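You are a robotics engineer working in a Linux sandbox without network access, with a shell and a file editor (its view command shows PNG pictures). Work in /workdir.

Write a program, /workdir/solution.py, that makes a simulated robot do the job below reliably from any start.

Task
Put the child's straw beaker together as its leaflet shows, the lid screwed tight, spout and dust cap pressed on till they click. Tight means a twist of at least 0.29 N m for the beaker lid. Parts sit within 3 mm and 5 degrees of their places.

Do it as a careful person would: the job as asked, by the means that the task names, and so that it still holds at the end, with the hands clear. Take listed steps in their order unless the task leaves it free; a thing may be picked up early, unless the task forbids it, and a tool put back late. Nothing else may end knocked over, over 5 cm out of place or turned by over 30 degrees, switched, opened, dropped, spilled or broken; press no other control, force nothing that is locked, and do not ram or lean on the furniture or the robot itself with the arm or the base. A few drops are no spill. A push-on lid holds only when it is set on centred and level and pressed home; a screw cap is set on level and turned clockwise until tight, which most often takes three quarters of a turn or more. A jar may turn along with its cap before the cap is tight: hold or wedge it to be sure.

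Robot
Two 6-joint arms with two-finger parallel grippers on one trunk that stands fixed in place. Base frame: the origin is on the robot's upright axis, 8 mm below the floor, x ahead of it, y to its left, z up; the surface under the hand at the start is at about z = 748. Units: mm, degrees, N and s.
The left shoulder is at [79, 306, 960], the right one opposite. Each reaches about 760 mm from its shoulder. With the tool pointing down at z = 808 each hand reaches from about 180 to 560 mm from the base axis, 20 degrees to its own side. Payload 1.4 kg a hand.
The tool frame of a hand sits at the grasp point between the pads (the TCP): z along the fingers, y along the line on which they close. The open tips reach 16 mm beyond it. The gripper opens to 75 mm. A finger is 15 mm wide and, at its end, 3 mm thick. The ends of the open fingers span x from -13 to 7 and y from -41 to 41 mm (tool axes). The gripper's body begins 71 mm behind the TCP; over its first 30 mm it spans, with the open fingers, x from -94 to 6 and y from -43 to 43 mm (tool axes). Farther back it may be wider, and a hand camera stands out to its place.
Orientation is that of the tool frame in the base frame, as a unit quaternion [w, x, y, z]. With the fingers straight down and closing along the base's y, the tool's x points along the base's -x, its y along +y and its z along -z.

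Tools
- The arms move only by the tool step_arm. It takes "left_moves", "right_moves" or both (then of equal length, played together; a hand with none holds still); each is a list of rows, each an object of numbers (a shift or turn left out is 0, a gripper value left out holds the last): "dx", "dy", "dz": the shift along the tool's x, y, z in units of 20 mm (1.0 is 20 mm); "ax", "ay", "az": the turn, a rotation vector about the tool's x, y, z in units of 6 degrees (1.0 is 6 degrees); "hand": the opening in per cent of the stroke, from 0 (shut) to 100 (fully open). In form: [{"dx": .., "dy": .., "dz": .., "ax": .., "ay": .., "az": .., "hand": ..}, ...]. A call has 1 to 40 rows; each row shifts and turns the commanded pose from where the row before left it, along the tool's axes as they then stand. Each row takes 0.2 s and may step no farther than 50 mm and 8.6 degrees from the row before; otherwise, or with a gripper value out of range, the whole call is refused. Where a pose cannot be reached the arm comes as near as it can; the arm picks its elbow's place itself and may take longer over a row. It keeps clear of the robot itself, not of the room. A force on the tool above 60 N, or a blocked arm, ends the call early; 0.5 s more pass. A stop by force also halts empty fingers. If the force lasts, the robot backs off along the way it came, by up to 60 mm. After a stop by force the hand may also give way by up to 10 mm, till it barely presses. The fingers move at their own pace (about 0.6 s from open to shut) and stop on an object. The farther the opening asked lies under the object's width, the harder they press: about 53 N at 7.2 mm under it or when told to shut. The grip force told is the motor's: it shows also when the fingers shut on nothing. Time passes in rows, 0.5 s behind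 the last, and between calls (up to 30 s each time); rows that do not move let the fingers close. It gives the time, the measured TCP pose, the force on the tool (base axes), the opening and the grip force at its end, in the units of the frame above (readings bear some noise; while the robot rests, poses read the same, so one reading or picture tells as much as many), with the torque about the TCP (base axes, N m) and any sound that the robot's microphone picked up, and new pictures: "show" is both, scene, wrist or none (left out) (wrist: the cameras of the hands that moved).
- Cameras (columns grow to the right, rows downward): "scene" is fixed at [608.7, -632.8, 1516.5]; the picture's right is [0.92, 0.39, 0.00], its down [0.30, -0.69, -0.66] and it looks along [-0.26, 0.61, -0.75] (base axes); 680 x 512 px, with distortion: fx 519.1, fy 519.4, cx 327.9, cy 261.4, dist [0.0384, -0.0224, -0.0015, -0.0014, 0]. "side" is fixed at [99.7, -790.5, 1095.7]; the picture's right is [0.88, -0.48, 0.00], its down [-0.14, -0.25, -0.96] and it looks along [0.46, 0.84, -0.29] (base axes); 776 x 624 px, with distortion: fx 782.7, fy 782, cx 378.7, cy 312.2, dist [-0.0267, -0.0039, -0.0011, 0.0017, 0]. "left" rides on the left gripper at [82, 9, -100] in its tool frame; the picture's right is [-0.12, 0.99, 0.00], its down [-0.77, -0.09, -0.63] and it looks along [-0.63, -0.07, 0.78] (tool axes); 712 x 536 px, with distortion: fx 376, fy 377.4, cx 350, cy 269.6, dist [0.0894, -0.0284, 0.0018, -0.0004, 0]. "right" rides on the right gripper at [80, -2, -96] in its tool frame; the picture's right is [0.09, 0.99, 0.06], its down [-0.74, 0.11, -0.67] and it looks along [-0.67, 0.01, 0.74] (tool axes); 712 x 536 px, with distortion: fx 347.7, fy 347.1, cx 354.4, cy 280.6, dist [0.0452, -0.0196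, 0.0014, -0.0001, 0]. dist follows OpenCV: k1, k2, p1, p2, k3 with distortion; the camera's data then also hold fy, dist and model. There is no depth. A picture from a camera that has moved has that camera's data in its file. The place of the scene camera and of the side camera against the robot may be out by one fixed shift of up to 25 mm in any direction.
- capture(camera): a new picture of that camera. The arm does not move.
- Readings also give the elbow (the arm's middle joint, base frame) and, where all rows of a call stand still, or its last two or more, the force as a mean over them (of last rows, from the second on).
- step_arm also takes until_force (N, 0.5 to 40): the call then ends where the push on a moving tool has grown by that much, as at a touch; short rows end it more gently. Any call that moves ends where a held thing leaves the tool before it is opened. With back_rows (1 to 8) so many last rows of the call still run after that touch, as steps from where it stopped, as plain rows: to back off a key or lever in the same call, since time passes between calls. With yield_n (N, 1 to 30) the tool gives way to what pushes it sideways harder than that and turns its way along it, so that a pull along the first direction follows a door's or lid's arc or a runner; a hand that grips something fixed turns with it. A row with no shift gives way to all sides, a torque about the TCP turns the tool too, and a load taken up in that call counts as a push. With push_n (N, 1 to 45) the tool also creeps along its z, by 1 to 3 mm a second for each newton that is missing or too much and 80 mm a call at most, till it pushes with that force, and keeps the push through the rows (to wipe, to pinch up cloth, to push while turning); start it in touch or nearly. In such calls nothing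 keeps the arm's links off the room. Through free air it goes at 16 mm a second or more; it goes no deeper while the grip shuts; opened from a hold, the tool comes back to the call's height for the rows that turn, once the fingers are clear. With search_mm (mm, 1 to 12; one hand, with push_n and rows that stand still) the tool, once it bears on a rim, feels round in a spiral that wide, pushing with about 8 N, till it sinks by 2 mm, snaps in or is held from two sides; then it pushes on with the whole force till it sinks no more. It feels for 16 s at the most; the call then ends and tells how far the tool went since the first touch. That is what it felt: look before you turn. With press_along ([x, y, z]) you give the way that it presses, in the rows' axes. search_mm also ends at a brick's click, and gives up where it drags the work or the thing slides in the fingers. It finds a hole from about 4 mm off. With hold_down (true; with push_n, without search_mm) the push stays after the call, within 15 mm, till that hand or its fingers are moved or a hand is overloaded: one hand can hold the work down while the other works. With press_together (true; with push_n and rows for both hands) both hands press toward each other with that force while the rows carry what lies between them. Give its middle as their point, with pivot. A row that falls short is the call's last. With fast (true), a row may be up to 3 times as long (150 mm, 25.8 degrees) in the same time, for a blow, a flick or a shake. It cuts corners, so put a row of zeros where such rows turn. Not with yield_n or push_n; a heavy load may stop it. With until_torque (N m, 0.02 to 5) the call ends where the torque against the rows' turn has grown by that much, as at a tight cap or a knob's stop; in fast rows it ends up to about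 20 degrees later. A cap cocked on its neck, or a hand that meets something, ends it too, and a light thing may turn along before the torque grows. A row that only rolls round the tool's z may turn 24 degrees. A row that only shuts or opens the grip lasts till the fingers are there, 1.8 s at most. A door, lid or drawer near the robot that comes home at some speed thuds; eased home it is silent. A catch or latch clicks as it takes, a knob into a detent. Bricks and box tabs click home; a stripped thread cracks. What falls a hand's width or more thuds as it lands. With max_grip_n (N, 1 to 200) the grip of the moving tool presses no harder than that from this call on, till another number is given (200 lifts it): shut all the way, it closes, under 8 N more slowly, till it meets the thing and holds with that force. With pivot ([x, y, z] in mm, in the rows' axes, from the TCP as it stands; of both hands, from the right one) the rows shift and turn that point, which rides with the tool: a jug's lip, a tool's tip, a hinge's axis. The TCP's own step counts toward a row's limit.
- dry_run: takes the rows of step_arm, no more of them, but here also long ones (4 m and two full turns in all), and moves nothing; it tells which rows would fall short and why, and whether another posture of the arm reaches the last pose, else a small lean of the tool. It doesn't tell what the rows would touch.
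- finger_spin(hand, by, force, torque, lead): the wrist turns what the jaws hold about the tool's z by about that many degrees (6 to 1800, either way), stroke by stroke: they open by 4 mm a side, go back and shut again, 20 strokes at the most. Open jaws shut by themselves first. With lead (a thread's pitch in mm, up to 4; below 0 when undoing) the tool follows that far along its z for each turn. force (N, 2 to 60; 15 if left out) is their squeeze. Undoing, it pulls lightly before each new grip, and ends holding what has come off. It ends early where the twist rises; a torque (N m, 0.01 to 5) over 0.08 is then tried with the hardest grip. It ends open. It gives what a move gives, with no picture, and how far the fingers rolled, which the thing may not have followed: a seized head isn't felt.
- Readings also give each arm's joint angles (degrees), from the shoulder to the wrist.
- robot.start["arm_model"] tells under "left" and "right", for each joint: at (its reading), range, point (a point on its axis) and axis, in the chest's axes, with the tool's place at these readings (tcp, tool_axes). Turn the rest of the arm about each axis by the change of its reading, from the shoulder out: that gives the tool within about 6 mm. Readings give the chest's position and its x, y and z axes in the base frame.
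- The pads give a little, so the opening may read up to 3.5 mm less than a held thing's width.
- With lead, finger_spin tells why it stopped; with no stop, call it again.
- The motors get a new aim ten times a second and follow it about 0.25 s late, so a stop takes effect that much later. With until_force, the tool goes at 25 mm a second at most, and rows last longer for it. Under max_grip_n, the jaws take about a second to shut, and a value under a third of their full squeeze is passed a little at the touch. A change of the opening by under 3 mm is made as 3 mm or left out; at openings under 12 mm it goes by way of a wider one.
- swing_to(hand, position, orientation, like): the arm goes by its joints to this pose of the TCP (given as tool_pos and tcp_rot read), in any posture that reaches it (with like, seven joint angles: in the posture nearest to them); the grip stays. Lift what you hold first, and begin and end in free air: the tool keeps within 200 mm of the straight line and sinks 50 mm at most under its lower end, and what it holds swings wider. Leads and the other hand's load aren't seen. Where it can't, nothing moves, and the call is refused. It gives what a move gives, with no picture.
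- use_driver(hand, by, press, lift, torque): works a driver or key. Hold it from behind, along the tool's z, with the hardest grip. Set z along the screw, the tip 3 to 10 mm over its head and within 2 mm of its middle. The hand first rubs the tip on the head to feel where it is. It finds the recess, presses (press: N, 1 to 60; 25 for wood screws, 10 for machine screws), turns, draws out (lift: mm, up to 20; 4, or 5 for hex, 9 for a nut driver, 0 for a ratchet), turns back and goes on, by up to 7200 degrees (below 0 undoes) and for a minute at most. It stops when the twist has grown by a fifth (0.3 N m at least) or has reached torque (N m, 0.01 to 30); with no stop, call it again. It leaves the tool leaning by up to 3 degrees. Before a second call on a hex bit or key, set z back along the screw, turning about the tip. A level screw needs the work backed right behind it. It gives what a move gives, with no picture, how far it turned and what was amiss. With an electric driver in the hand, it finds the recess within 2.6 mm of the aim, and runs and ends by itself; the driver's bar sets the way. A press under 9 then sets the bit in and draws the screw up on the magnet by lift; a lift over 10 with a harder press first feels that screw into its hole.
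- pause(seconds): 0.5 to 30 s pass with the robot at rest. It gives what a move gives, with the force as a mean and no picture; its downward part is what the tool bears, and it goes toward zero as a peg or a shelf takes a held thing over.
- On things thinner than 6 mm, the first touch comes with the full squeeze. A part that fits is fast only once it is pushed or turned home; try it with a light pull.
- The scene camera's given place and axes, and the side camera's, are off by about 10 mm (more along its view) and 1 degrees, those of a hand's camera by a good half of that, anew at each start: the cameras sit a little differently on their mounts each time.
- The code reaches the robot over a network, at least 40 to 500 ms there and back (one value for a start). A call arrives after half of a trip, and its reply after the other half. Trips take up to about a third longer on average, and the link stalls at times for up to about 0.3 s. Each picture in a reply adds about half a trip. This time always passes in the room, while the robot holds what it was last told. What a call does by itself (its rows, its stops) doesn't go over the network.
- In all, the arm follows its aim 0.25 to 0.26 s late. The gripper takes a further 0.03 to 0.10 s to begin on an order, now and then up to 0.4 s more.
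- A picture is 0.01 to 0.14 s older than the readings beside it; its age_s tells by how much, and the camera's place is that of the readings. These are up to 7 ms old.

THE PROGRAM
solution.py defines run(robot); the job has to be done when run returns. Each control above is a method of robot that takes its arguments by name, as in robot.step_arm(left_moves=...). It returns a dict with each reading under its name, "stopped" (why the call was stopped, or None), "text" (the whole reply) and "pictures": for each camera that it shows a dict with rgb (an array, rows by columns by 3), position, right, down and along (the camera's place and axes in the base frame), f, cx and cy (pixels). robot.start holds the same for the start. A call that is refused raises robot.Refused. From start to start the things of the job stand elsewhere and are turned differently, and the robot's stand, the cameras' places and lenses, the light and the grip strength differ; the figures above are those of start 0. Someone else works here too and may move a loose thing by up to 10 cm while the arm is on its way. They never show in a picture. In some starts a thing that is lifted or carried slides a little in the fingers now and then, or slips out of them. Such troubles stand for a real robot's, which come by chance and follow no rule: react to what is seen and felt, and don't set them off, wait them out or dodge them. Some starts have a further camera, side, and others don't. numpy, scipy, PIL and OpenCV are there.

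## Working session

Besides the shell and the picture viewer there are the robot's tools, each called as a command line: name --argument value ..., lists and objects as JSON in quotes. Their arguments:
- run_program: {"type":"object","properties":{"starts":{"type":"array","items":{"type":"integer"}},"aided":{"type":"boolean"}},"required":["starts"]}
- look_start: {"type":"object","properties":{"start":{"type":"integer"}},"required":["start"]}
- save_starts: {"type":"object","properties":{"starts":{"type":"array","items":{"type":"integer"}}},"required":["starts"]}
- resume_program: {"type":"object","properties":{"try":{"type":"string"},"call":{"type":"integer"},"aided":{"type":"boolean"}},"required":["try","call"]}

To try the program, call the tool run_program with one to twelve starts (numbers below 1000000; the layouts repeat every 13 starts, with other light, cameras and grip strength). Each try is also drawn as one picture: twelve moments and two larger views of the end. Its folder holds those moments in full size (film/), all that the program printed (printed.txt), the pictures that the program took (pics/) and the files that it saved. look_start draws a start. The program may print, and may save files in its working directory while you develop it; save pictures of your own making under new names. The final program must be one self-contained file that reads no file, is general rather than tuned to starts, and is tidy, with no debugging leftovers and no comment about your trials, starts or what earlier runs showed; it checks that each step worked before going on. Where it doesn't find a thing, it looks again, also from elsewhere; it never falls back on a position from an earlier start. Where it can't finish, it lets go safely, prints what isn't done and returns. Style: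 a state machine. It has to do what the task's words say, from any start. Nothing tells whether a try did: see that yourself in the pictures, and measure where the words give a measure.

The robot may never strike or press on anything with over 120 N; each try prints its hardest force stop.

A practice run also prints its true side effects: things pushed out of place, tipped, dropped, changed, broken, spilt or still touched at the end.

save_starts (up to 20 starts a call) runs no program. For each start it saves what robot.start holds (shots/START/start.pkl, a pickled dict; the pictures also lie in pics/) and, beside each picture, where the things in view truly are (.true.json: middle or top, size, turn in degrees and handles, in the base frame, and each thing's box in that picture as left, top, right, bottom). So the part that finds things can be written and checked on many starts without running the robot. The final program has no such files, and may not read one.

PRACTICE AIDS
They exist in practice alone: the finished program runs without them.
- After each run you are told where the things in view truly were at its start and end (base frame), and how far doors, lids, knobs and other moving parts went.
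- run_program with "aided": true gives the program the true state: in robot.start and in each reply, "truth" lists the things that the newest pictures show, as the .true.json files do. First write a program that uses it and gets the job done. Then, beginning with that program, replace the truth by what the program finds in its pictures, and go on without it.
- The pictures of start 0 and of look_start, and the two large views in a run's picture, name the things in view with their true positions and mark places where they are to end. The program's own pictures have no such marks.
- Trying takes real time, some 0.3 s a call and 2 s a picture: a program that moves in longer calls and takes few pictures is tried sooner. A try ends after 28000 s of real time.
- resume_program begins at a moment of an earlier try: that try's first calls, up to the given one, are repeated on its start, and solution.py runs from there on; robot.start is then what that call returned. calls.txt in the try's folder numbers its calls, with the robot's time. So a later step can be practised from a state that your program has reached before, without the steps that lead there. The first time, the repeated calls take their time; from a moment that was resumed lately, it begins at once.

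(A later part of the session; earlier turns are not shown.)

```bash
cd /workdir && cat src/e_world.py
```

```text
# ------------------------------------------------------------------------------------------------
# The world: where things are
# ------------------------------------------------------------------------------------------------

MAP_STEP = 8
MAP_X, MAP_Y = np.arange(180, 860, MAP_STEP), np.arange(-720, 720, MAP_STEP)
GLIMPSE, FAINT, FOUND, SURE = 0.22, 0.35, 0.48, 0.6  # grades of a fit's quality


def mosaic(views, images, heights, others):
    """The mean of an image of each view, seen from above at these heights."""
    points = grid(MAP_X, MAP_Y, heights)
    total, count = 0.0, 0.5
    for view, image in zip(views, images):
        shown = view.shows(points, others).reshape(-1, len(heights))
        total += shown * sample(image, view.project(points).reshape(-1, len(heights), 2), 2)
        count += shown
    return (total / count).mean(1).reshape(len(MAP_X), -1)


def summits(scores, apart, count):
    """The indices of a map's highest peaks, and their places."""
    rows, columns = np.nonzero((scores == ndimage.maximum_filter(scores, apart)) & (scores > 0.01))
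    best = np.argsort(-scores[rows, columns])[:count]
    return [((i, j), X * MAP_X[i] + Y * MAP_Y[j]) for i, j in zip(rows[best], columns[best])]


class World:
    """What the cameras have shown of the things on the table."""

    def __init__(self, robot, arms):
        self.robot, self.arms = robot, arms
        self.table = Table(height=745.0)
        self.parts = [Thing(model, self.table) for model in LEAFLET_ORDER]
        self.body = self.parts[0]
        self.boards, self.calibrated = [], False
        self.leaflet = Thing(LEAFLET)
        self.whites = {name: np.ones(3) for name in robot.start["pictures"]}

    @property
    def things(self):
        return [t for t in self.boards + [self.leaflet] + self.parts if t.pose is not None]

    @property
    def points(self):
        return np.vstack([np.zeros((0, 3))] + [thing.points for thing in self.things])

    def partner(self, arm):
        return self.arms[arm is self.arms[0]]

    def is_on_beaker(self, part):
        """Whether a part is on the beaker or over it, however it may sit."""
        return (part is not self.body and part.pose is not None
                and norm(self.body.local(part.middle)[:2]) < 25
                and self.body.local(part.middle)[2] > 30)

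    def gate(self, part):
        """The pose at which a part enters its hosts, which may sit a little off the axis."""
        spots = [(host.pose @ shift(Z * (part.model.entry - host.model.seat) * host.scale))[:3, 3]
                 for host in self.parts if host.model in part.model.hosts]
        return shift(np.mean(spots, 0) - self.body.pose[:3, 3]) @ self.body.pose

    def view(self, name):
        picture = self.robot.capture(camera=name)["pictures"][name]
        arms = sorted(self.arms, key=lambda arm: arm.name != name)
        hands = [arm.hand() for arm in arms]
        if arms[0].name != name:
            return View(picture, self.whites[name], hands)
        posture = arms[0].joints, arms[0].sense
        return View(picture, self.whites[name], hands, arms[0].calibration, posture)

    def fixed_views(self):
        return [self.view(name) for name in self.whites if name not in SIDES]

    def find_bracket(self, arm):
        """Finds how a camera sits on its hand, from the outline of the open fingers."""
        view = View(self.robot.capture(camera=arm.name)["pictures"][arm.name], np.ones(3))
        view.pose = arm.calibration.bracket
        fingers = Thing(Model("fingers", "dark", [FingerOutline(arm.opening)]))
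        depths = shift(span(36, 3)[:, None] * view.pose[:3, 2])
        shifts = grid(span(21, 1), span(21, 1.5)) @ view.pose[:3, :2].T
        ranked = scan([view], fingers, depths, shifts, 2, [])
        merit = best_fit([view], fingers, [pose for _, pose in ranked[:4]], leeway(5, 0.5), [])
        if merit > FOUND:
            arm.calibration.bracket = inv(fingers.pose) @ view.pose
        return merit

    def board_guesses(self, views):
        """Where the views, roughly laid together, show light squares on a darker ground."""
        light = mosaic(views, [view.tint("light") for view in views], [self.table.height], [])
        ticks = span(24 * MAP_STEP, MAP_STEP)
        headings, scores = turn(Z, np.arange(0, 90, 5) * DEG), []
        for heading in headings:
            out = np.abs(grid(ticks, ticks) @ heading[:2, :2]).max(1) - BOARD_HALF
            inside, border = out < 0, (out > 5) & (out < 45)
            kernel = inside / inside.sum() - border / border.sum()
            scores.append(cv2.filter2D(light, -1, kernel.reshape(len(ticks), -1)))
        return [shift(spot + Z * self.table.height) @ headings[np.argmax(scores, 0)[index]]
                for index, spot in summits(np.max(scores, 0), 35, 4)]

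    def sight_board(self, views, guess):
        """Fits a board in each view by itself, since the cameras' poses are still in doubt."""
        board, sightings, merit = Thing(PLAIN_BOARD), [], 0.0
        poses = guess @ turn(Z, span(25, 5) * DEG)
        shifts = grid(span(72, 8), span(72, 8), span(60, 15))
        for view in views:
            score, pose = scan([view], board, poses, shifts, 12, [])[0]
            if score > 0.15:
                board.assume(pose, leeway(15, 4))
                sighting, = fit([view], [board], [board], [], (10, 8, 5, 3, 2, 1, 1))
                if sighting.count > 70 and quality([sighting]) > 0.55 and tilt(board.pose) < 0.25:
                    sightings.append(sighting)
                    merit += score * sighting.hits
        board.table = self.table
        board.assume(guess, leeway(50, (0.01, 0.01, 20)))
        return merit, board, sightings

    def calibrate(self, views):
        """Finds the two boards and, by them, the table and the errors of the arms."""
        found = [self.sight_board(views, guess) for guess in self.board_guesses(views)]
        found = [result[1:] for result in sorted(found, key=lambda result: -result[0])[:2]]
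        if len(found) < 2 or len(found[1][1]) < 3:
            return False
        self.boards = [board for board, _ in found]
        unknowns = views + self.boards + [self.table] + [arm.calibration for arm in self.arms]
        for reach in np.geomspace(150, 2, 14):
            adjust(found[0][1] + found[1][1], unknowns, reach)
        fit(views, self.boards, unknowns, [], (8, 5, 3, 2, 1))
        for board in self.boards:
            self.name_board(board, views)
        self.balance(views)
        self.find_leaflet(views)
        return True

    def register(self, views):
        """Finds the cameras' poses of new views by the boards."""
        fixed = [view for view in views if not view.calibration]
        sightings = []
        for board in self.boards:
            for sighting in self.sight_board(fixed, board.pose)[2]:
                sighting.thing = board
                sightings.append(sighting)
        for reach in np.geomspace(50, 2, 8) if sightings else ():
            adjust(sightings, fixed, reach)
        fit(views, self.boards, views + self.boards, self.things, (8, 5, 3, 2, 1))

    def is_registered(self, view):
        """Whether a view's pose can be trusted: a fixed camera has to agree with the boards."""
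        return bool(view.calibration) or quality(
            [Sighting(view, board, self.things, 1.5) for board in self.boards]) > FOUND

    @staticmethod
    def name_board(board, views):
        """Tells by its fixtures which board it is and which way round it lies."""
        trials = []
        for model, heading in itertools.product((STRAW_BOARD, DRYING_BOARD), range(4)):
            trial = Thing(model, board.table, board.pose @ turn(Z, heading * 90 * DEG))
            sightings = [Sighting(view, trial, [], 1.5) for view in views]
            trials.append((sum(s.hits - 0.4 * s.count for s in sightings), trial))
        best = max(trials, key=lambda trial: trial[0])[1]
        board.model = best.model
        board.assume(best.pose, board.spread)

    def balance(self, views):
        """Takes each camera's white from the boards."""
        patch = grid(span(110, 10), span(110, 10), [BOARD_TOP])
        points = np.vstack([place(board.pose, patch) for board in self.boards])
        for white in self.whites.values():
            colours = [sample(view.rgb, view.project(points)[None])[0, view.shows(points)]
                       for view in views if view.white is white]
            colours = np.vstack(colours + [np.ones(3)]) + 1.0
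            bright = colours[colours.sum(1) >= np.median(colours.sum(1))]
            white[:] = np.median(bright / bright[:, 1:2], axis=0)

    def find_leaflet(self, views):
        poses = shift([780, 0, self.table.height]) @ turn(Z, (span(40, 5) - 90) * DEG)
        shifts = grid(span(220, 14), span(490, 14), [0])
        ranked = scan(views[::2], self.leaflet, poses, shifts, 20, [])
        poses = [pose for _, pose in ranked[:3]]
        ranked = scan(views, self.leaflet, poses, grid(span(12, 3), span(12, 3), [0]), 8, [])
        return best_fit(views, self.leaflet, [ranked[0][1]], leeway(10, (1, 1, 5)), [])

    def evidence(self, view, colour):
        """Where a view may show a thing of this colour. White things show by narrow streaks."""
        image = view.tint(colour).copy()
        if colour == "white":
            light = np.log((view.coarse(2) / view.white).min(2) + 30).astype(np.float32)
            upper, lower = (cv2.morphologyEx(light, kind, np.ones((9, 9)))
                            for kind in (cv2.MORPH_CLOSE, cv2.MORPH_OPEN))
            image *= ramp(upper - lower, 0.1, 0.14)
        printed = view.project(self.leaflet.edges(view.eye)[0]).clip(-9999, 9999) / 2
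        cv2.fillConvexPoly(image, cv2.convexHull(printed.astype(np.int32)), 0)
        return cv2.GaussianBlur(image, (0, 0), 2)

    def resting_poses(self, thing, lean):
        """A thing's poses at one lean with all headings, its middle over the origin."""
        headings = np.arange(0, 360, 15)
        if lean % 180 == 0:
            headings = headings[:12] if thing.model is RING else headings[:1]
        pose = turn(X, lean * DEG) @ shift(-thing.model.ball[0] * thing.scale)
        foot = place(pose, thing.cloud)[:, 2].min()
        return shift(Z * (self.table.height - foot)) @ turn(Z, headings * DEG) @ pose

    def ground(self, points):
        """The height of the table, or of a board, under each point."""
        on_board = np.any([np.abs(board.local(points)[..., :2]).max(-1) < BOARD_HALF
                           for board in self.boards], 0)
        return self.table.height + on_board * BOARD_TOP * self.table.scale

    def altitude(self, thing):
        return (thing.points[:, 2] - self.ground(thing.points)).min()

    def beyond_boards(self, spots):
        """How far places lie outside the stretch of table that the boards span."""
        rim = ConvexHull(np.vstack([board.points[:, :2] for board in self.boards])).equations
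        return (spots[:, :2] @ rim[:, :2].T + rim[:, 2]).max(1)

    def free_spots(self, thing, radius):
        """Flat places of this radius on or between the boards, and how much room each has."""
        spots = grid(MAP_X, MAP_Y, [0])
        spots = spots[self.beyond_boards(spots) < -35]
        spots[:, 2] = self.ground(spots)
        spots = spots[(self.ground(spots[:, None] + radius * circle(24)) == spots[:, 2:]).all(1)]
        points = np.vstack([t.points for t in self.things if t not in [thing] + thing.load])
        points = points[points[:, 2] > self.table.height + 12]
        return spots, cKDTree(points[:, :2]).query(spots[:, :2])[0]

    def find_all(self, things, views):
        """Finds things, refines the calibration by them and gives those that aren't found."""
        missing = [thing for thing in sorted(things, key=lambda t: t.model.colour == "white")
                   if not self.find(thing, views)]
        found = self.boards + [thing for thing in things if thing not in missing]
        unknowns = views + found
        if not self.calibrated:
            unknowns += [self.table] + [arm.calibration for arm in self.arms]
        fit(views, found, unknowns, self.things, (2, 1, 1))
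        for board in self.boards:
            board.assume(board.pose, leeway(3, (0.01, 0.01, 1)))
        self.calibrated = True
        return missing

    def find(self, thing, views):
        """Looks for a thing where it was, then all over the table. Gives whether it is found."""
        others = [other for other in self.things if other not in [thing] + thing.load]
        results = [(FAINT, thing.pose) if thing.load else (FOUND, None)]
        if thing.pose is not None:
            nearest = self.best_views(views, thing.middle, others)
            results.append((self.refit(thing, nearest, [thing.pose], leeway(5, 5)), thing.pose))
        if results[-1][0] < SURE:
            colours = {part.model.colour for part in [thing] + thing.load[:1]}
            images = [sum(self.evidence(view, colour) for colour in colours) for view in views]
            searches = [self.search(thing, lean, views, images, others)
                        for lean in thing.model.rests]
            for rank, trials in enumerate(itertools.zip_longest(*searches)):
                results += filter(None, trials)
                if rank > 1 and max(merit for merit, _ in results) > SURE:
                    break
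        merit, pose = max(results, key=lambda result: result[0])
        TRACE("found", thing, merit, pose)
        thing.assume(pose, leeway(2, 3))
        return merit > results[0][0]

    def search(self, thing, lean, views, images, others):
        """Fits a thing that lies at this lean wherever its colour shows, the likeliest place first.

        Yields the quality and the pose for each place, or None.
        """
        poses = self.resting_poses(thing, lean)
        extent = np.ptp(place(poses[0], thing.cloud), axis=0)
        reach = 40 if thing.load else max(20, extent[:2].max() // 14 * 4)
        shifts = grid(span(reach, 4), span(reach, 4), (0, 8, 16))
        heights = self.table.height + 8 + extent[2] * np.array([0.4, 0.65, 0.9])
        votes = ndimage.gaussian_filter(mosaic(views, images, heights, others),
                                        extent[:2].max() / 4 / MAP_STEP)
        votes /= 1 + self.beyond_boards(grid(MAP_X, MAP_Y)).clip(0).reshape(votes.shape) / 100
        for index, spot in summits(votes, 5, 20):
            if votes[index] < 0.1 * votes.max():
                break
            nearest = self.best_views(views, spot + Z * heights[1], others)
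            ranked = scan(nearest[:4], thing, shift(spot) @ poses, shifts, 4, others + thing.load)
            starts = [pose for score, pose in ranked[:2] if score > 0.1]
            merit = starts and self.refit(thing, nearest, starts, leeway(5, 12))
            yield (merit, thing.pose) if merit and -4 < self.altitude(thing) < 12 else None

    def find_on_beaker(self, part, views):
        """Looks for a part at its seat and over it, where it may sit askew. Gives the quality."""
        seat, rise = part.seat_on(self.body), (part.model.entry - part.model.seat) * part.scale
        headings = turn(Z, np.arange(0, 180, 5 if part.model is RING else 180) * DEG)
        level = scan(views, part, seat @ headings, np.zeros((1, 3)), 4, self.things)[0][1]
        merit = best_fit(views, part, [level], leeway(3, 3), self.things)
        if merit < SURE:
            first, middle = part.pose, part.middle
            poses = [about(middle, turn(lean)) @ level
                     for lean in grid(span(24, 8), span(24, 8), [0]) * DEG]
            shifts = grid(span(8, 2), span(8, 2), np.arange(0, rise + 5, 2))
            starts = [pose for _, pose in scan(views, part, poses, shifts, 3, self.things)[:3]]
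            askew = best_fit(views, part, starts, leeway(3, 5), self.things)
            if askew > merit + 0.1:
                return askew
            part.assume(first, leeway(3, 3))
        return merit

    @staticmethod
    def best_views(views, point, others):
        """The views that show most of what is round a point, best first."""
        points = point + grid((-25, 0, 25), (-25, 0, 25), (-15, 15))
        merits = [view.shows(points, others).mean() ** 2 * view.focal[0] / norm(point - view.eye)
                  for view in views]
        return [views[i] for i in np.argsort(merits)[::-1][:7]]

    def refit(self, thing, views, starts, spread):
        """Fits a thing from these poses, the likeliest first; a ring on it may have turned."""
        thing.move(starts[0])
        for ring in [part for part in thing.load if part.model is RING]:
            headings = ring.pose @ turn(Z, span(88, 2) * DEG)
            ring.move(scan(views, ring, headings, np.zeros((1, 3)), 4, self.things)[0][1])
        return best_fit(views, thing, starts, spread, self.things)

    def track(self, thing, views, reach=(12, 12, 3), leans=(np.eye(4),), spread=leeway(3, 2),
              least=FAINT):
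        """Fits a thing that should be near its pose, and gives the quality.

        It is taken to have shifted only if that fits clearly better, and stays if it isn't seen.
        """
        before = thing.pose
        poses = [about(thing.middle, lean) @ before for lean in leans]
        shifts = grid(*[span(distance, 1.5) for distance in reach])
        starts = [pose for _, pose in scan(views, thing, poses, shifts, 2.5, self.things)[:2]]
        shifted = self.refit(thing, views, starts, spread), thing.pose
        stayed = best_fit(views, thing, [before], spread, self.things), thing.pose
        merit, pose = shifted if shifted[0] > stayed[0] + 0.06 else stayed
        thing.assume(pose if merit > least else before, spread)
        TRACE("track", thing, views, merit, before)
        return merit

    def track_held(self, arm, views):
        """Finds how a thing sits in the fingers, between which it may have slid and swivelled."""
        for reach, swivel in ((6, span(18, 3)), (15, span(90, 6))):
            leans = turn(arm.tool[:3, 1], swivel * DEG)
            merit = self.track(arm.held, views, [reach] * 3, leans, leeway(3, 4), GLIMPSE)
            if merit > FOUND:
                break
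        arm.hold(arm.held)
        return merit > GLIMPSE

    def quality(self, thing, views):
        return quality([Sighting(view, thing, self.things, 1.5) for view in views])

    def align(self, view):
        """Shifts a view so that it shows the beaker where that is taken to be."""
        pose, middle = self.body.pose, self.body.middle
        self.track(self.body, [view], (12, 12, 9))
        view.pose = shift(middle - self.body.middle) @ view.pose
        self.body.assume(pose, self.body.spread)

    def compare(self, part, views):
        """Fits a part and the beaker together; the first view's pose is taken as right.

        Gives the quality of each one's fit.
        """
        things = [part, self.body] + self.body.load
        sightings = fit(views, things, things + views[1:], self.things, (3, 2, 1.5, 1, 1))
        merits = [quality([s for s in sightings if (s.thing is part) == own]) for own in (1, 0)]
        TRACE("compare", part, views, merits, sightings)
        return merits


def TRACE(*a): pass
```

```bash
cd /workdir && cat src/g_job.py
```

```text
# ------------------------------------------------------------------------------------------------
# The job
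# ------------------------------------------------------------------------------------------------

HOVER = 8.0          # how far over its entry a part is lined up
FIRM = 60.0          # N: the hardest grip
PUSHES = (12, 20, 28, 36, 44, 50, 55)  # N: tried in turn on a push fit
TIGHT = 0.55         # N m as read: the 0.29 asked, and ample allowance for the joints' friction
HALF_TURN = np.arange(0, 181, 6) * DEG  # the steps of a stroke of screwing
TWIST = np.arange(0, 97, 6) * DEG       # and of tightening
SETBACKS = 6         # so many are borne for each part
HEADINGS = turn(Z, np.arange(0, 360, 15) * DEG)
FOOT = shift(16 * Z) @ turn(Y, -140 * DEG) @ DOWN @ shift(-PAD)  # the grasp on the beaker's foot
# The left hand's poses for looking over the table: x, y, z, heading, lean, sway and opening.
LOOKOUTS = ((290, 400, 1000, 0, -10, 0, 75), (270, 230, 1000, 0, -15, 0, 0),
            (330, 150, 1020, -35, 5, 0, 0), (420, 170, 980, -10, 10, 25, 75),
            (450, 300, 1000, 0, 15, 0, 0), (420, 420, 990, -60, 0, -15, 0),
            (380, 200, 1000, 50, 0, 10, 37), (330, 330, 1050, 0, 10, 0, 0))


class Askew(Setback):
    """A part is seen on the beaker, but not in its place."""


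class State(enum.Enum):
    SURVEY = enum.auto()    # look over the table and find everything
    CHOOSE = enum.auto()    # take the leaflet's next step and plan for it
    PICK = enum.auto()
    PUT_DOWN = enum.auto()  # put what is held on the table, nearer or another way round
    SET_ON = enum.auto()    # put what is held on the beaker
    INSPECT = enum.auto()   # bring the cameras to a part that is found on the beaker
    CHECK = enum.auto()     # see that the part sits in its place
    REFIT = enum.auto()     # plan to take it again if it doesn't
    SCREW = enum.auto()
    TIGHTEN = enum.auto()
    PRESS = enum.auto()
    RECOVER = enum.auto()   # after a setback: draw back, to look again
    LEAVE = enum.auto()     # let go, clear the hands and tell what isn't done
    END = enum.auto()


FASTENINGS = {LID: (State.SCREW, State.TIGHTEN), SPOUT: (State.PRESS,), CAP: (State.PRESS,)}


class Job:
    """The state machine. Each state is a method that gives the next state.

    pending lists the states that the part last set on still needs to be fast.
    """

    def __init__(self, robot):
        self.arms = [Arm(robot, name) for name in SIDES]
        self.world = World(robot, self.arms)
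        self.body = self.world.body
        self.plan = self.work_spot = None
        self.pending = []
        self.setbacks = Counter()

    @property
    def loose(self):
        """The parts that aren't on the beaker yet, in the leaflet's order."""
        return [part for part in self.world.parts[1:] if part not in self.body.load]

    @property
    def holder(self):
        return next((arm for arm in self.arms if arm.held), None)

    def is_held(self, thing):
        return any(arm.held is thing for arm in self.arms)

    def travel(self, arm, joints):
        for stop in Planner(self.world, arm).route(joints):
            arm.travel(stop)

    def go_home(self, arm):
        if np.abs(arm.home - arm.joints).max() > 8 * DEG:
            self.travel(arm, arm.home)
        if not arm.held and arm.opening < STROKE - 3:
            arm.open()

    def sight(self, arm, thing, reach=(12, 12, 3)):
        """Makes sure with a hand's camera of where a thing is, and gives the view."""
        view = self.world.view(arm.name)
        if self.world.track(thing, [view], reach) <= FAINT:
            raise Setback(f"the {thing.model.name} isn't seen where it should be")
        return view

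    def sight_held(self, arm):
        if not self.world.track_held(arm, [self.world.view(arm.name)]):
            raise Setback(f"the {arm.held.model.name} isn't seen in the fingers")

    def approach(self, arm, thing, grasp):
        """Brings the open hand before a grasp on a thing, with the other hand out of the way."""
        self.go_home(self.world.partner(arm))
        arm.open()
        self.travel(arm, arm.calibration.joints(thing.pose @ grasp @ BACK))
        self.sight(arm, thing)

    # SURVEY ---------------------------------------------------------------------------------------

    def survey(self):
        world, views = self.world, []
        if not world.boards:
            for arm in self.arms:
                world.find_bracket(arm)
                arm.travel(arm.home)
        for arm in self.arms:
            views += [world.view(arm.name)] if arm.held else self.look_around(arm)
        views += world.fixed_views()
        if world.boards:
            world.register(views)
        elif not world.calibrate(views):
            raise Setback("the boards aren't seen")
        views = list(filter(world.is_registered, views))
        things = [thing for thing in [self.body] + self.loose if not self.is_held(thing)]
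        if self.body in world.find_all(things, views):
            raise Setback("the beaker isn't found")
        if self.body in things:
            self.take_stock(views)
        return State.CHOOSE

    def look_around(self, arm):
        """Views from high over the table; after each setback they are taken from other places."""
        count, views = sum(self.setbacks.values()), []
        aside = circle(5)[count % 5] * 30 * (count > 0)
        for x, y, z, heading, lean, sway, opening in LOOKOUTS:
            tool = (shift(aside + [x, y * arm.side, z]) @ turn(Z, heading * arm.side * DEG)
                    @ turn(Y, -lean * DEG) @ turn(X, -sway * arm.side * DEG) @ DOWN)
            arm.travel(arm.calibration.joints(tool).clip(JOINT_LOW, JOINT_HIGH))
            arm.open(opening)
            views.append(self.world.view(arm.name))
        arm.travel(arm.home)
        arm.open()
        return views

    def take_stock(self, views):
        """Sees which parts are on the beaker: some may have come off, or the next fallen on."""
        world, load = self.world, self.body.load
        nearest = world.best_views(views, self.body.middle, [])
        while load and world.quality(load[-1], nearest) < GLIMPSE:
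            world.find(self.unload(), views)
        for part in self.loose[:1]:
            if part.pose is None and world.find_on_beaker(part, nearest) < FAINT:
                part.pose = None

    def accept(self, part):
        self.body.load.append(part)
        part.carrier = self.body
        part.spread = leeway((1, 1, 0.5 + part.model.proud), (0.7, 0.7, 10))
        self.pending = list(FASTENINGS.get(part.model, ()))

    def unload(self):
        part, self.pending = self.body.load.pop(), []
        part.carrier = None
        return part

    # CHOOSE ---------------------------------------------------------------------------------------

    def choose(self):
        if self.holder:
            return self.carry_on(self.holder)
        if tilt(self.body.pose) > 20 * DEG:
            self.plan = self.plan_siting()
        elif not self.loose and not self.pending:
            return State.LEAVE
        elif not self.pending and self.world.is_on_beaker(self.loose[0]):
            return State.INSPECT
        elif self.is_astray():
            self.plan = self.plan_siting()
        elif self.pending:
            return self.pending[0]
        elif self.loose[0].pose is None:
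            raise Setback(f"the {self.loose[0].model.name} isn't found")
        else:
            self.plan = self.plan_fitting(self.loose[0]) or self.plan_staging(self.loose[0])
        return State.PICK

    def is_astray(self):
        """Whether the beaker stands off the place where it is worked on, and can be taken there."""
        if self.work_spot is None:
            self.work_spot = next(self.handy_spots(self.body, 40))
        distance = norm(self.work_spot - self.body.pose[:3, 3])
        return distance > (60 if self.body.load else 25) and State.SCREW not in self.pending

    def carry_on(self, arm):
        """Plans for a thing as it sits in the fingers, and gives the state that puts it."""
        if arm.held is self.body:
            self.plan = self.plan_siting()
        else:
            self.plan = self.plan_fitting(arm.held)
            if self.plan:
                return State.SET_ON
            self.plan = self.plan_staging(arm.held)
        if not self.plan:
            raise Setback(f"the {arm.held.model.name} can't be put down as it is held")
        return State.PUT_DOWN

    def handy_spots(self, thing, radius):
        """Free places, the best first: within both arms' reach, and well within one's."""
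        spots, room = self.world.free_spots(thing, radius)
        near, far = np.sort([norm((spots - arm.calibration.root[:3, 3])[:, :2], axis=1)
                             for arm in self.arms], 0)
        costs = 3 * np.maximum(near, 420) + far - 3 * np.minimum(room, 110) + 8 * spots[:, 2]
        costs += 30 * (np.maximum(radius + 30 - room, 0) + np.maximum(near - 475, 0))
        for choice in range(5):
            best = spots[costs.argmin()]
            costs[norm(spots - best, axis=1) < 50] = np.inf
            yield best

    def plan_move(self, thing, places, lift=LIFT):
        """The best way for either arm to get a thing to one of the places, or None."""
        world = self.world
        plans = [Planner(world, arm, [thing], world.partner(arm).home).move(thing, places, lift)
                 for arm in ([self.holder] if self.is_held(thing) else self.arms)]
        return min(filter(None, plans), key=lambda plan: plan.cost, default=None)

    def plan_siting(self):
        """The best way to stand the beaker where it can be worked on, or None."""
        for spot in self.handy_spots(self.body, 40):
            if plan := self.plan_move(self.body, shift(spot) @ HEADINGS):
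                self.work_spot = spot
                return plan
        return None

    def plan_fitting(self, part):
        """The best way to set a part on, or None. If it is held low, it is let go higher up."""
        for drop in part.model.drop + np.array([0, 4, 8] if self.is_held(part) else [0]):
            places = part.seat_on(self.body, drop) @ HEADINGS
            lift = self.body.points[:, 2].max() + 20 - places[0, 2, 3]
            if plan := self.plan_move(part, places, lift):
                return replace(plan, drop=drop)
        return None

    def plan_staging(self, part):
        """The best way to put a part down so that it can be fitted from there, or None.

        Failing that, it is put down as nearly upright as can be, and left to settle.
        """
        world, plans = self.world, []
        spot = next(self.handy_spots(part, part.radius + 10)) - Z * world.table.height
        for lean in part.model.rests[1:] if part.model is STRAW else part.model.rests:
            spins = HEADINGS[::12] if part.model is RING and lean % 180 else HEADINGS
            for pose in shift(spot) @ world.resting_poses(part, lean)[::3 if lean % 180 else 99]:
                first = self.plan_move(part, pose @ spins)
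                second = first and self.plan_fitting(Thing(part.model, part.table, pose))
                if second:
                    plans.append((first.cost + 2 * second.cost, len(plans), first))
            if plans:
                return min(plans)[2]
        for lean, height in itertools.product(range(0, 181, 20), (0, 20)):
            poses = shift(spot + height * Z) @ world.resting_poses(part, lean)[::2]
            if plan := self.plan_move(part, np.vstack(poses[:, None] @ HEADINGS[::2])):
                return plan
        return None

    # PICK and PUT_DOWN ----------------------------------------------------------------------------

    def pick(self):
        if not self.plan:
            raise Setback("the next part can't be reached")
        self.take(self.plan, self.plan.thing.model.squeeze)
        return self.carry_on(self.plan.arm)

    def take(self, plan, squeeze):
        arm, thing = plan.arm, plan.thing
        self.approach(arm, thing, plan.grasp)
        arm.open(plan.opening)
        arm.reach(thing.pose @ plan.grasp, (1.8, 1.2))
        TRACE("grasp", offset(inv(thing.pose @ plan.grasp) @ arm.tool, np.eye(4)))
        arm.close(squeeze, plan.width)
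        arm.hold(thing)
        arm.grip = shift(-Y * (arm.grip @ plan.grasp)[1, 3]) @ arm.grip
        arm.clicked = False
        planner = Planner(self.world, arm)
        if not self.world.is_on_beaker(thing) and (aside := planner.way_aside()).any():
            arm.glide(shift(aside) @ arm.tool)
        arm.glide(shift(planner.way_up()) @ arm.tool)
        self.sight_held(arm)

    def put_down(self):
        plan, arm = self.plan, self.plan.arm
        tool = plan.place @ inv(arm.grip)
        self.go_home(self.world.partner(arm))
        self.travel(arm, arm.calibration.joints(shift(plan.lift * Z) @ tool))
        if self.world.track_held(arm, [self.world.view(arm.name)]):
            tool = arm.aligned(plan.place)
        arm.glide(shift(-2 * Z) @ tool, step=3)
        arm.let_go(plan.opening)
        plan.thing.move(shift(-self.world.altitude(plan.thing) * Z) @ plan.thing.pose)
        self.sight(arm, plan.thing)
        return State.CHOOSE

    # SET_ON and CHECK -----------------------------------------------------------------------------

    def watch(self, arm, part, across):
        """Takes a camera to where it sees a part go on, across the sight that an arm now has."""
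        body = self.body
        sight = (across.tool @ across.calibration.mount)[:3, 3] - body.middle
        heights = np.linspace(50, max(130, part.model.entry + 50), 5)
        mouth = place(body.pose, grid(span(25, 25), span(25, 25), heights))
        for stop in Planner(self.world, arm).way_to_lookout(mouth, [part, body] + body.load, sight):
            arm.travel(stop)

    def set_on(self):
        plan, arm, part = self.plan, self.plan.arm, self.plan.thing
        self.travel(arm, arm.calibration.joints(shift(plan.lift * Z) @ plan.place @ inv(arm.grip)))
        self.watch(self.world.partner(arm), part, arm)
        self.measure()
        aside = np.zeros(3)
        for attempt in range(8):
            self.hover(aside)
            if self.enter():
                break
            aside[:2] -= 0.6 * self.foot[:2].clip(-1.5, 1.5)
            arm.dip(-HOVER)
            self.measure()
        else:
            raise Setback(f"the {part.model.name} doesn't go on")
        self.sink()
        arm.let_go(plan.opening)
        part.clicked = arm.clicked
        return State.CHECK

    def measure(self):
        """Looks at the held part and the beaker from two sides."""
        world, arm, part = self.world, self.plan.arm, self.plan.thing
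        watcher = world.partner(arm)
        views = [world.view(arm.name), world.view(watcher.name)]
        if world.track(self.body, views[:1]) <= FAINT:
            self.watch(watcher, part, watcher)
            views.append(world.view(watcher.name))
        for view in views[1:]:
            world.align(view)
        if not world.track_held(arm, views):
            self.sight_held(arm)
        if world.compare(part, views)[1] < FAINT:
            raise Setback("the beaker isn't seen where it should be")
        arm.hold(part)
        TRACE("relative", self.foot, (inv(world.gate(part)) @ part.pose)[:2, 2] / DEG)

    @property
    def foot(self):
        """Where the held part's foot is, from its gate."""
        return (inv(self.world.gate(self.plan.thing)) @ self.plan.thing.pose)[:3, 3]

    def hover(self, aside):
        """Brings the held part to where a dip takes it through its gate.

        It aims aside by so much as makes up for the dips that have missed.
        """
        arm, model = self.plan.arm, self.plan.thing.model
        for correction in range(6):
            tool = arm.aligned(self.world.gate(arm.held) @ shift(aside))
            joints = arm.calibration.joints(tool, arm.sense)
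            joints = joints + SHOULDER * (HOVER + model.taper) / arm.tip(joints)[1][2]
            miss = arm.miss(joints)
            TRACE("miss", miss)
            if correction and (miss < (model.play, 3.5)).all():
                break
            if norm(miss) > 5:
                arm.glide(arm.calibration.tool(joints))
            arm.settle(joints, (0.7 * model.play, 2.5))
            self.measure()

    def enter(self):
        """Dips the held part; gives whether it has gone through its gate."""
        for attempt in range(2):
            self.plan.arm.dip(self.foot[2] + 5)
            self.measure()
            if norm(self.foot[:2]) > 5:
                break
            if self.foot[2] < -1.6:
                return True
        return False

    def sink(self):
        """Lowers the held part, stage by stage, to where it is let go, or until it binds."""
        arm = self.plan.arm
        goal = arm.aligned(arm.held.seat_on(self.body, self.plan.drop))
        for tool in straight(arm.tool, goal, 25) if arm.tool[2, 3] > goal[2, 3] + 3 else ():
            arm.glide(tool, step=3)
            TRACE("sink", offset(arm.tool, tool), arm.force)
            if arm.tool[2, 3] > tool[2, 3] + 7:
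                arm.press(0)
                break

    def inspect(self):
        for arm in self.arms:
            self.watch(arm, self.loose[0], self.world.partner(arm))
        return State.CHECK

    def check(self):
        world, part = self.world, self.loose[0]
        views = sorted([world.view(arm.name) for arm in self.arms],
                       key=lambda view: norm(view.eye - self.body.middle))
        world.track(self.body, views[:1], (12, 12, 6))
        world.align(views[1])
        world.find_on_beaker(part, views)
        if min(world.compare(part, views)) < FAINT:
            part.pose = None
            raise Setback(f"the {part.model.name} isn't seen on the beaker")
        if not self.is_seated(part, part.model.proud):
            raise Askew(f"the {part.model.name} doesn't sit in its place")
        self.accept(part)
        return State.CHOOSE

    def refit(self):
        self.plan = self.plan_fitting(self.loose[0]) or self.plan_staging(self.loose[0])
        return State.PICK

    def is_seated(self, part, proud=0.0):
        """Whether a part is on the axis, level and as far down as it should be."""
        relative, point = inv(part.seat_on(self.body)) @ part.pose, part.grips[0].height * Z
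        error = place(relative, point[None])[0] - point
        TRACE("seated", error, relative[:2, 2] / DEG)
        return norm(error[:2]) < 2.8 and error[2] < proud + 2.2 and tilt(relative) < 4.5 * DEG

    def is_home(self, arm, part):
        """Looks at the lid as it is screwed on; gives whether it is right down."""
        view = self.sight(arm, self.body)
        fit([view], [self.body] + self.body.load, [self.body, part], self.world.things)
        TRACE("compare", part, [view], [self.world.quality(part, [view])])
        return self.world.quality(part, [view]) > GLIMPSE and self.is_seated(part)

    # SCREW, TIGHTEN and PRESS ---------------------------------------------------------------------

    def over(self, height, width, point=PAD, rolls=(0.0,), leans=span(15, 15) * DEG):
        """The arm and the grasp that best put a point of the tool on the beaker's axis from above.

        The tool may take one of the leans, and has to be able to turn by all the rolls.
        """
        heading, lean = grid(np.arange(0, 360, 5) * DEG, leans).T
        grasps = turn(Z, heading) @ shift(height * Z) @ turn(Y, lean) @ DOWN @ shift(-point)
        tools = self.body.pose @ [*[turn(Z, roll) @ grasps for roll in rolls], grasps @ BACK]
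        options = []
        for arm in self.arms:
            joints = arm.calibration.joints(tools)
            costs = (strain(joints) + np.abs(joints[..., 2] - np.pi / 2)).max(0)
            costs += 12 * slant(grasps) + unsteadiness(arm, tools[len(rolls) // 2], width)
            options.append((costs.min(), arm, grasps[costs.argmin()]))
        cost, arm, grasp = min(options, key=lambda option: option[0])
        if np.isinf(cost):
            raise Setback("the beaker stands too far away")
        return arm, grasp

    def screw(self):
        """Turns the lid down its thread, pressing the beaker on the table so that it stays."""
        body, lid = self.body, self.body.load[-1]
        height, width, *_ = body.grips[0]
        arm, grasp = self.over(height + 2, width, rolls=span(90, 30) * DEG)
        self.approach(arm, body, grasp)
        arm.reach(body.pose @ grasp, (3, 3))
        arm.roll(body.pose @ grasp, Z, HALF_TURN[1:16])
        grasp = turn(Z, np.pi / 2) @ grasp
        tool, strokes_home = body.pose @ grasp, 0
        for stroke in range(9):
            tool = shift((body.pose @ grasp - tool)[:3, 3]) @ tool
            arm.reach(tool, (1.5, 2))
            arm.close(FIRM, width)
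            arm.press(25)
            arm.roll(tool, -Z, HALF_TURN[1:], 25)
            arm.press(0)
            arm.release()
            arm.roll(arm.tool, Z, HALF_TURN[1:])
            strokes_home += self.is_home(arm, lid) and stroke > 0
            if strokes_home == 3:
                break
        else:
            self.unload()
            raise Setback("the lid doesn't go down its thread")
        arm.glide(arm.tool @ BACK)
        self.pending.remove(State.SCREW)
        return State.CHOOSE

    def tighten(self):
        """On the table the beaker turns along, so it is lifted and the other hand holds it."""
        body = self.body
        height, width, *_ = body.grips[0]
        arm, grasp = self.over(height, width)
        helper = self.world.partner(arm)
        self.take(Move(0.0, arm, body, grasp, width), FIRM)
        if (arm.grip @ grasp)[2, 3] > 6:
            raise Setback("the beaker has slid too far out of the fingers")
        posture, foothold = self.meeting(arm, helper)
        self.travel(arm, posture)
        self.sight_held(arm)
        self.travel(helper, helper.calibration.joints(body.pose @ foothold @ BACK))
        for stroke in range(6):
            self.sight(helper, body, (12, 12, 12))
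            helper.reach(body.pose @ foothold, (2, 2))
            helper.close(FIRM, width)
            is_tight = self.twist(arm)
            arm.press(0)
            helper.let_go()
            if is_tight:
                break
            arm.roll(arm.tool, body.pose[:3, 2], TWIST[1:])
        else:
            raise Setback("the lid doesn't get tight")
        self.pending.remove(State.TIGHTEN)
        self.go_home(helper)
        self.sight_held(arm)
        return State.CHOOSE

    def meeting(self, arm, helper):
        """Where an arm can hold the beaker aslant by its lid while the helper takes its foot.

        A place nearby, low over the table and far from its edge is preferred. Gives the arm's
        posture, and the helper's grasp.
        """
        world = self.world
        options = grid(span(80, 40) + 440, span(120, 40), world.table.height + span(45, 22) + 115,
                       (span(20, 20) - 90 * helper.side) * DEG, np.array([60, 70, 80]) * DEG)
        beakers = shift(options[:, :3]) @ turn(Z, options[:, 3]) @ turn(Y, options[:, 4])
        beakers = (beakers[:, None] @ HEADINGS)[:, :, None]
        holds = arm.calibration.joints(beakers @ turn(Z, -TWIST[::8]) @ inv(arm.grip))
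        helps = helper.calibration.joints(beakers @ FOOT @ [np.eye(4), BACK])
        costs = [(strain(joints) + 5 * np.abs(joints[..., 3:]).sum(-1)).max(-1)
                 for joints in (holds, helps)]
        first, second = [cost.argmin(1) for cost in costs]
        planners = [Planner(world, a, [self.body], world.partner(a).home)
                    for a in (arm, helper)]

        def surcharge(i):
            rooms = [planners[0].room(joints, STROKE, True) for joints in holds[i, first[i]]]
            rooms += [planners[1].room(joints, STROKE) for joints in helps[i, second[i]]]
            return crowding(min(rooms), 15, 35)

        middles = (beakers[:, 0, 0] @ shift(60 * Z))[:, :3, 3]
        risks = (middles[:, 2] / 3 + np.maximum(world.beyond_boards(middles), -100) / 4
                 + norm(middles - self.body.middle, axis=1) / 12)
        _, i = cheapest(costs[0].min(1) + costs[1].min(1) + risks, surcharge, 800)
        if i is None:
            raise Setback("the hands can't meet")
        return holds[i, first[i], 0], inv(HEADINGS[first[i]]) @ HEADINGS[second[i]] @ FOOT

    @staticmethod
    def twist(arm):
        """Turns the lid by one stroke, a little at a time. Gives whether it has become tight."""
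        tool, axis, twists = arm.tool, arm.held.pose[:3, 2], [0.0]
        for angle in TWIST[1:]:
            arm.roll(tool, -axis, [angle - 3 * DEG, angle])
            twists.append(arm.moment @ axis)
            if np.mean(twists[-2:]) > TIGHT:
                break
        TRACE("twists", np.round(twists, 2).tolist())
        return np.mean(twists[-2:]) > TIGHT

    def press(self):
        """Presses the last part down with the fingertips, harder and harder until it clicks."""
        body, part = self.body, self.body.load[-1]
        button = body.local(part.pose[:3, 3])[2] + part.model.button
        arm, grasp = self.over(button * part.scale + 4, 0, FINGERTIP, leans=span(30, 10) * DEG)
        self.approach(arm, body, grasp)
        arm.reach(body.pose @ grasp, (1, 2))
        arm.close(FIRM)
        arm.clicked = False
        for push in PUSHES:
            arm.press(push)
            TRACE("push", push, arm.force, (inv(part.pose) @ arm.tool)[:3, 3], arm.opening)
            if arm.clicked:
                break
        arm.press(0)
        part.clicked |= arm.clicked
        arm.let_go()
        if not part.clicked:
            self.unload()
            raise Askew(f"the {part.model.name} doesn't click home")
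        part.pose = coaxial(part.pose, part.seat_on(body))
        self.pending.remove(State.PRESS)
        return State.CHOOSE

    # RECOVER and LEAVE ----------------------------------------------------------------------------

    def after_setback(self, state, setback):
        """The state that follows one that has failed."""
        self.setbacks[len(self.body.load)] += 1
        if state is State.LEAVE:
            return State.END
        if max(self.setbacks.values()) > SETBACKS:
            return State.LEAVE
        return State.REFIT if isinstance(setback, Askew) else State.RECOVER

    def recover(self):
        """Clears the view for a new survey; a beaker that is held is stood down first."""
        for arm in self.arms:
            arm.press(0)
            if arm.opening < 3:
                arm.held = None
        arms = sorted(self.arms, key=lambda arm: bool(arm.held))
        for arm in arms:
            self.draw_back(arm)
        for arm in arms:
            if arm.held is not self.body:
                self.go_home(arm)
            if arm.held:
                self.world.track_held(arm, [self.world.view(arm.name)])
        return State.CHOOSE if self.is_held(self.body) else State.SURVEY

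    def draw_back(self, arm):
        """Takes a hand out from among the things, or lifts what it holds clear of the beaker."""
        if not arm.held:
            if Planner.hand_gap(arm.tool, arm.opening, self.world.points) < 20:
                arm.let_go(0)
        elif self.world.is_on_beaker(arm.held):
            rise = self.body.points[:, 2].max() + 20 - arm.held.points[:, 2].min()
            arm.glide(shift(max(rise, 0) * Z) @ arm.tool)

    def leave(self):
        if self.holder:
            self.recover()
        if self.holder:
            self.lay_down(self.holder)
        self.recover()
        return State.END

    def lay_down(self, arm):
        """Puts what is held on a free place, whichever way up it is."""
        thing = arm.held
        spots = np.array(list(self.handy_spots(thing, thing.radius + 10)))
        foot = np.r_[thing.middle[:2], thing.points[:, 2].min()]
        places = np.vstack(shift(spots)[:, None] @ HEADINGS) @ shift(-foot) @ thing.pose
        self.plan = self.plan_move(thing, places)
        if self.plan:
            with suppress(Setback):
                self.put_down()

    def undone(self):
        words = {State.SCREW: "screwed down", State.TIGHTEN: "tight", State.PRESS: "pressed home"}
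        lacks = [(self.body.load[-1], words[state]) for state in self.pending]
        lacks += [(part, "fitted") for part in self.loose]
        return [f"the {part.model.name} isn't {lack}" for part, lack in lacks]


def run(robot):
    job, state = Job(robot), State.SURVEY
    while state is not State.END:
        try:
            state = getattr(job, state.name.lower())()
        except (Setback, robot.Refused) as setback:
            print(f"{state.name}: {setback}")
            state = job.after_setback(state, setback)
    print("Not done: " + "; ".join(job.undone()) if job.undone() else "The beaker is put together.")
```

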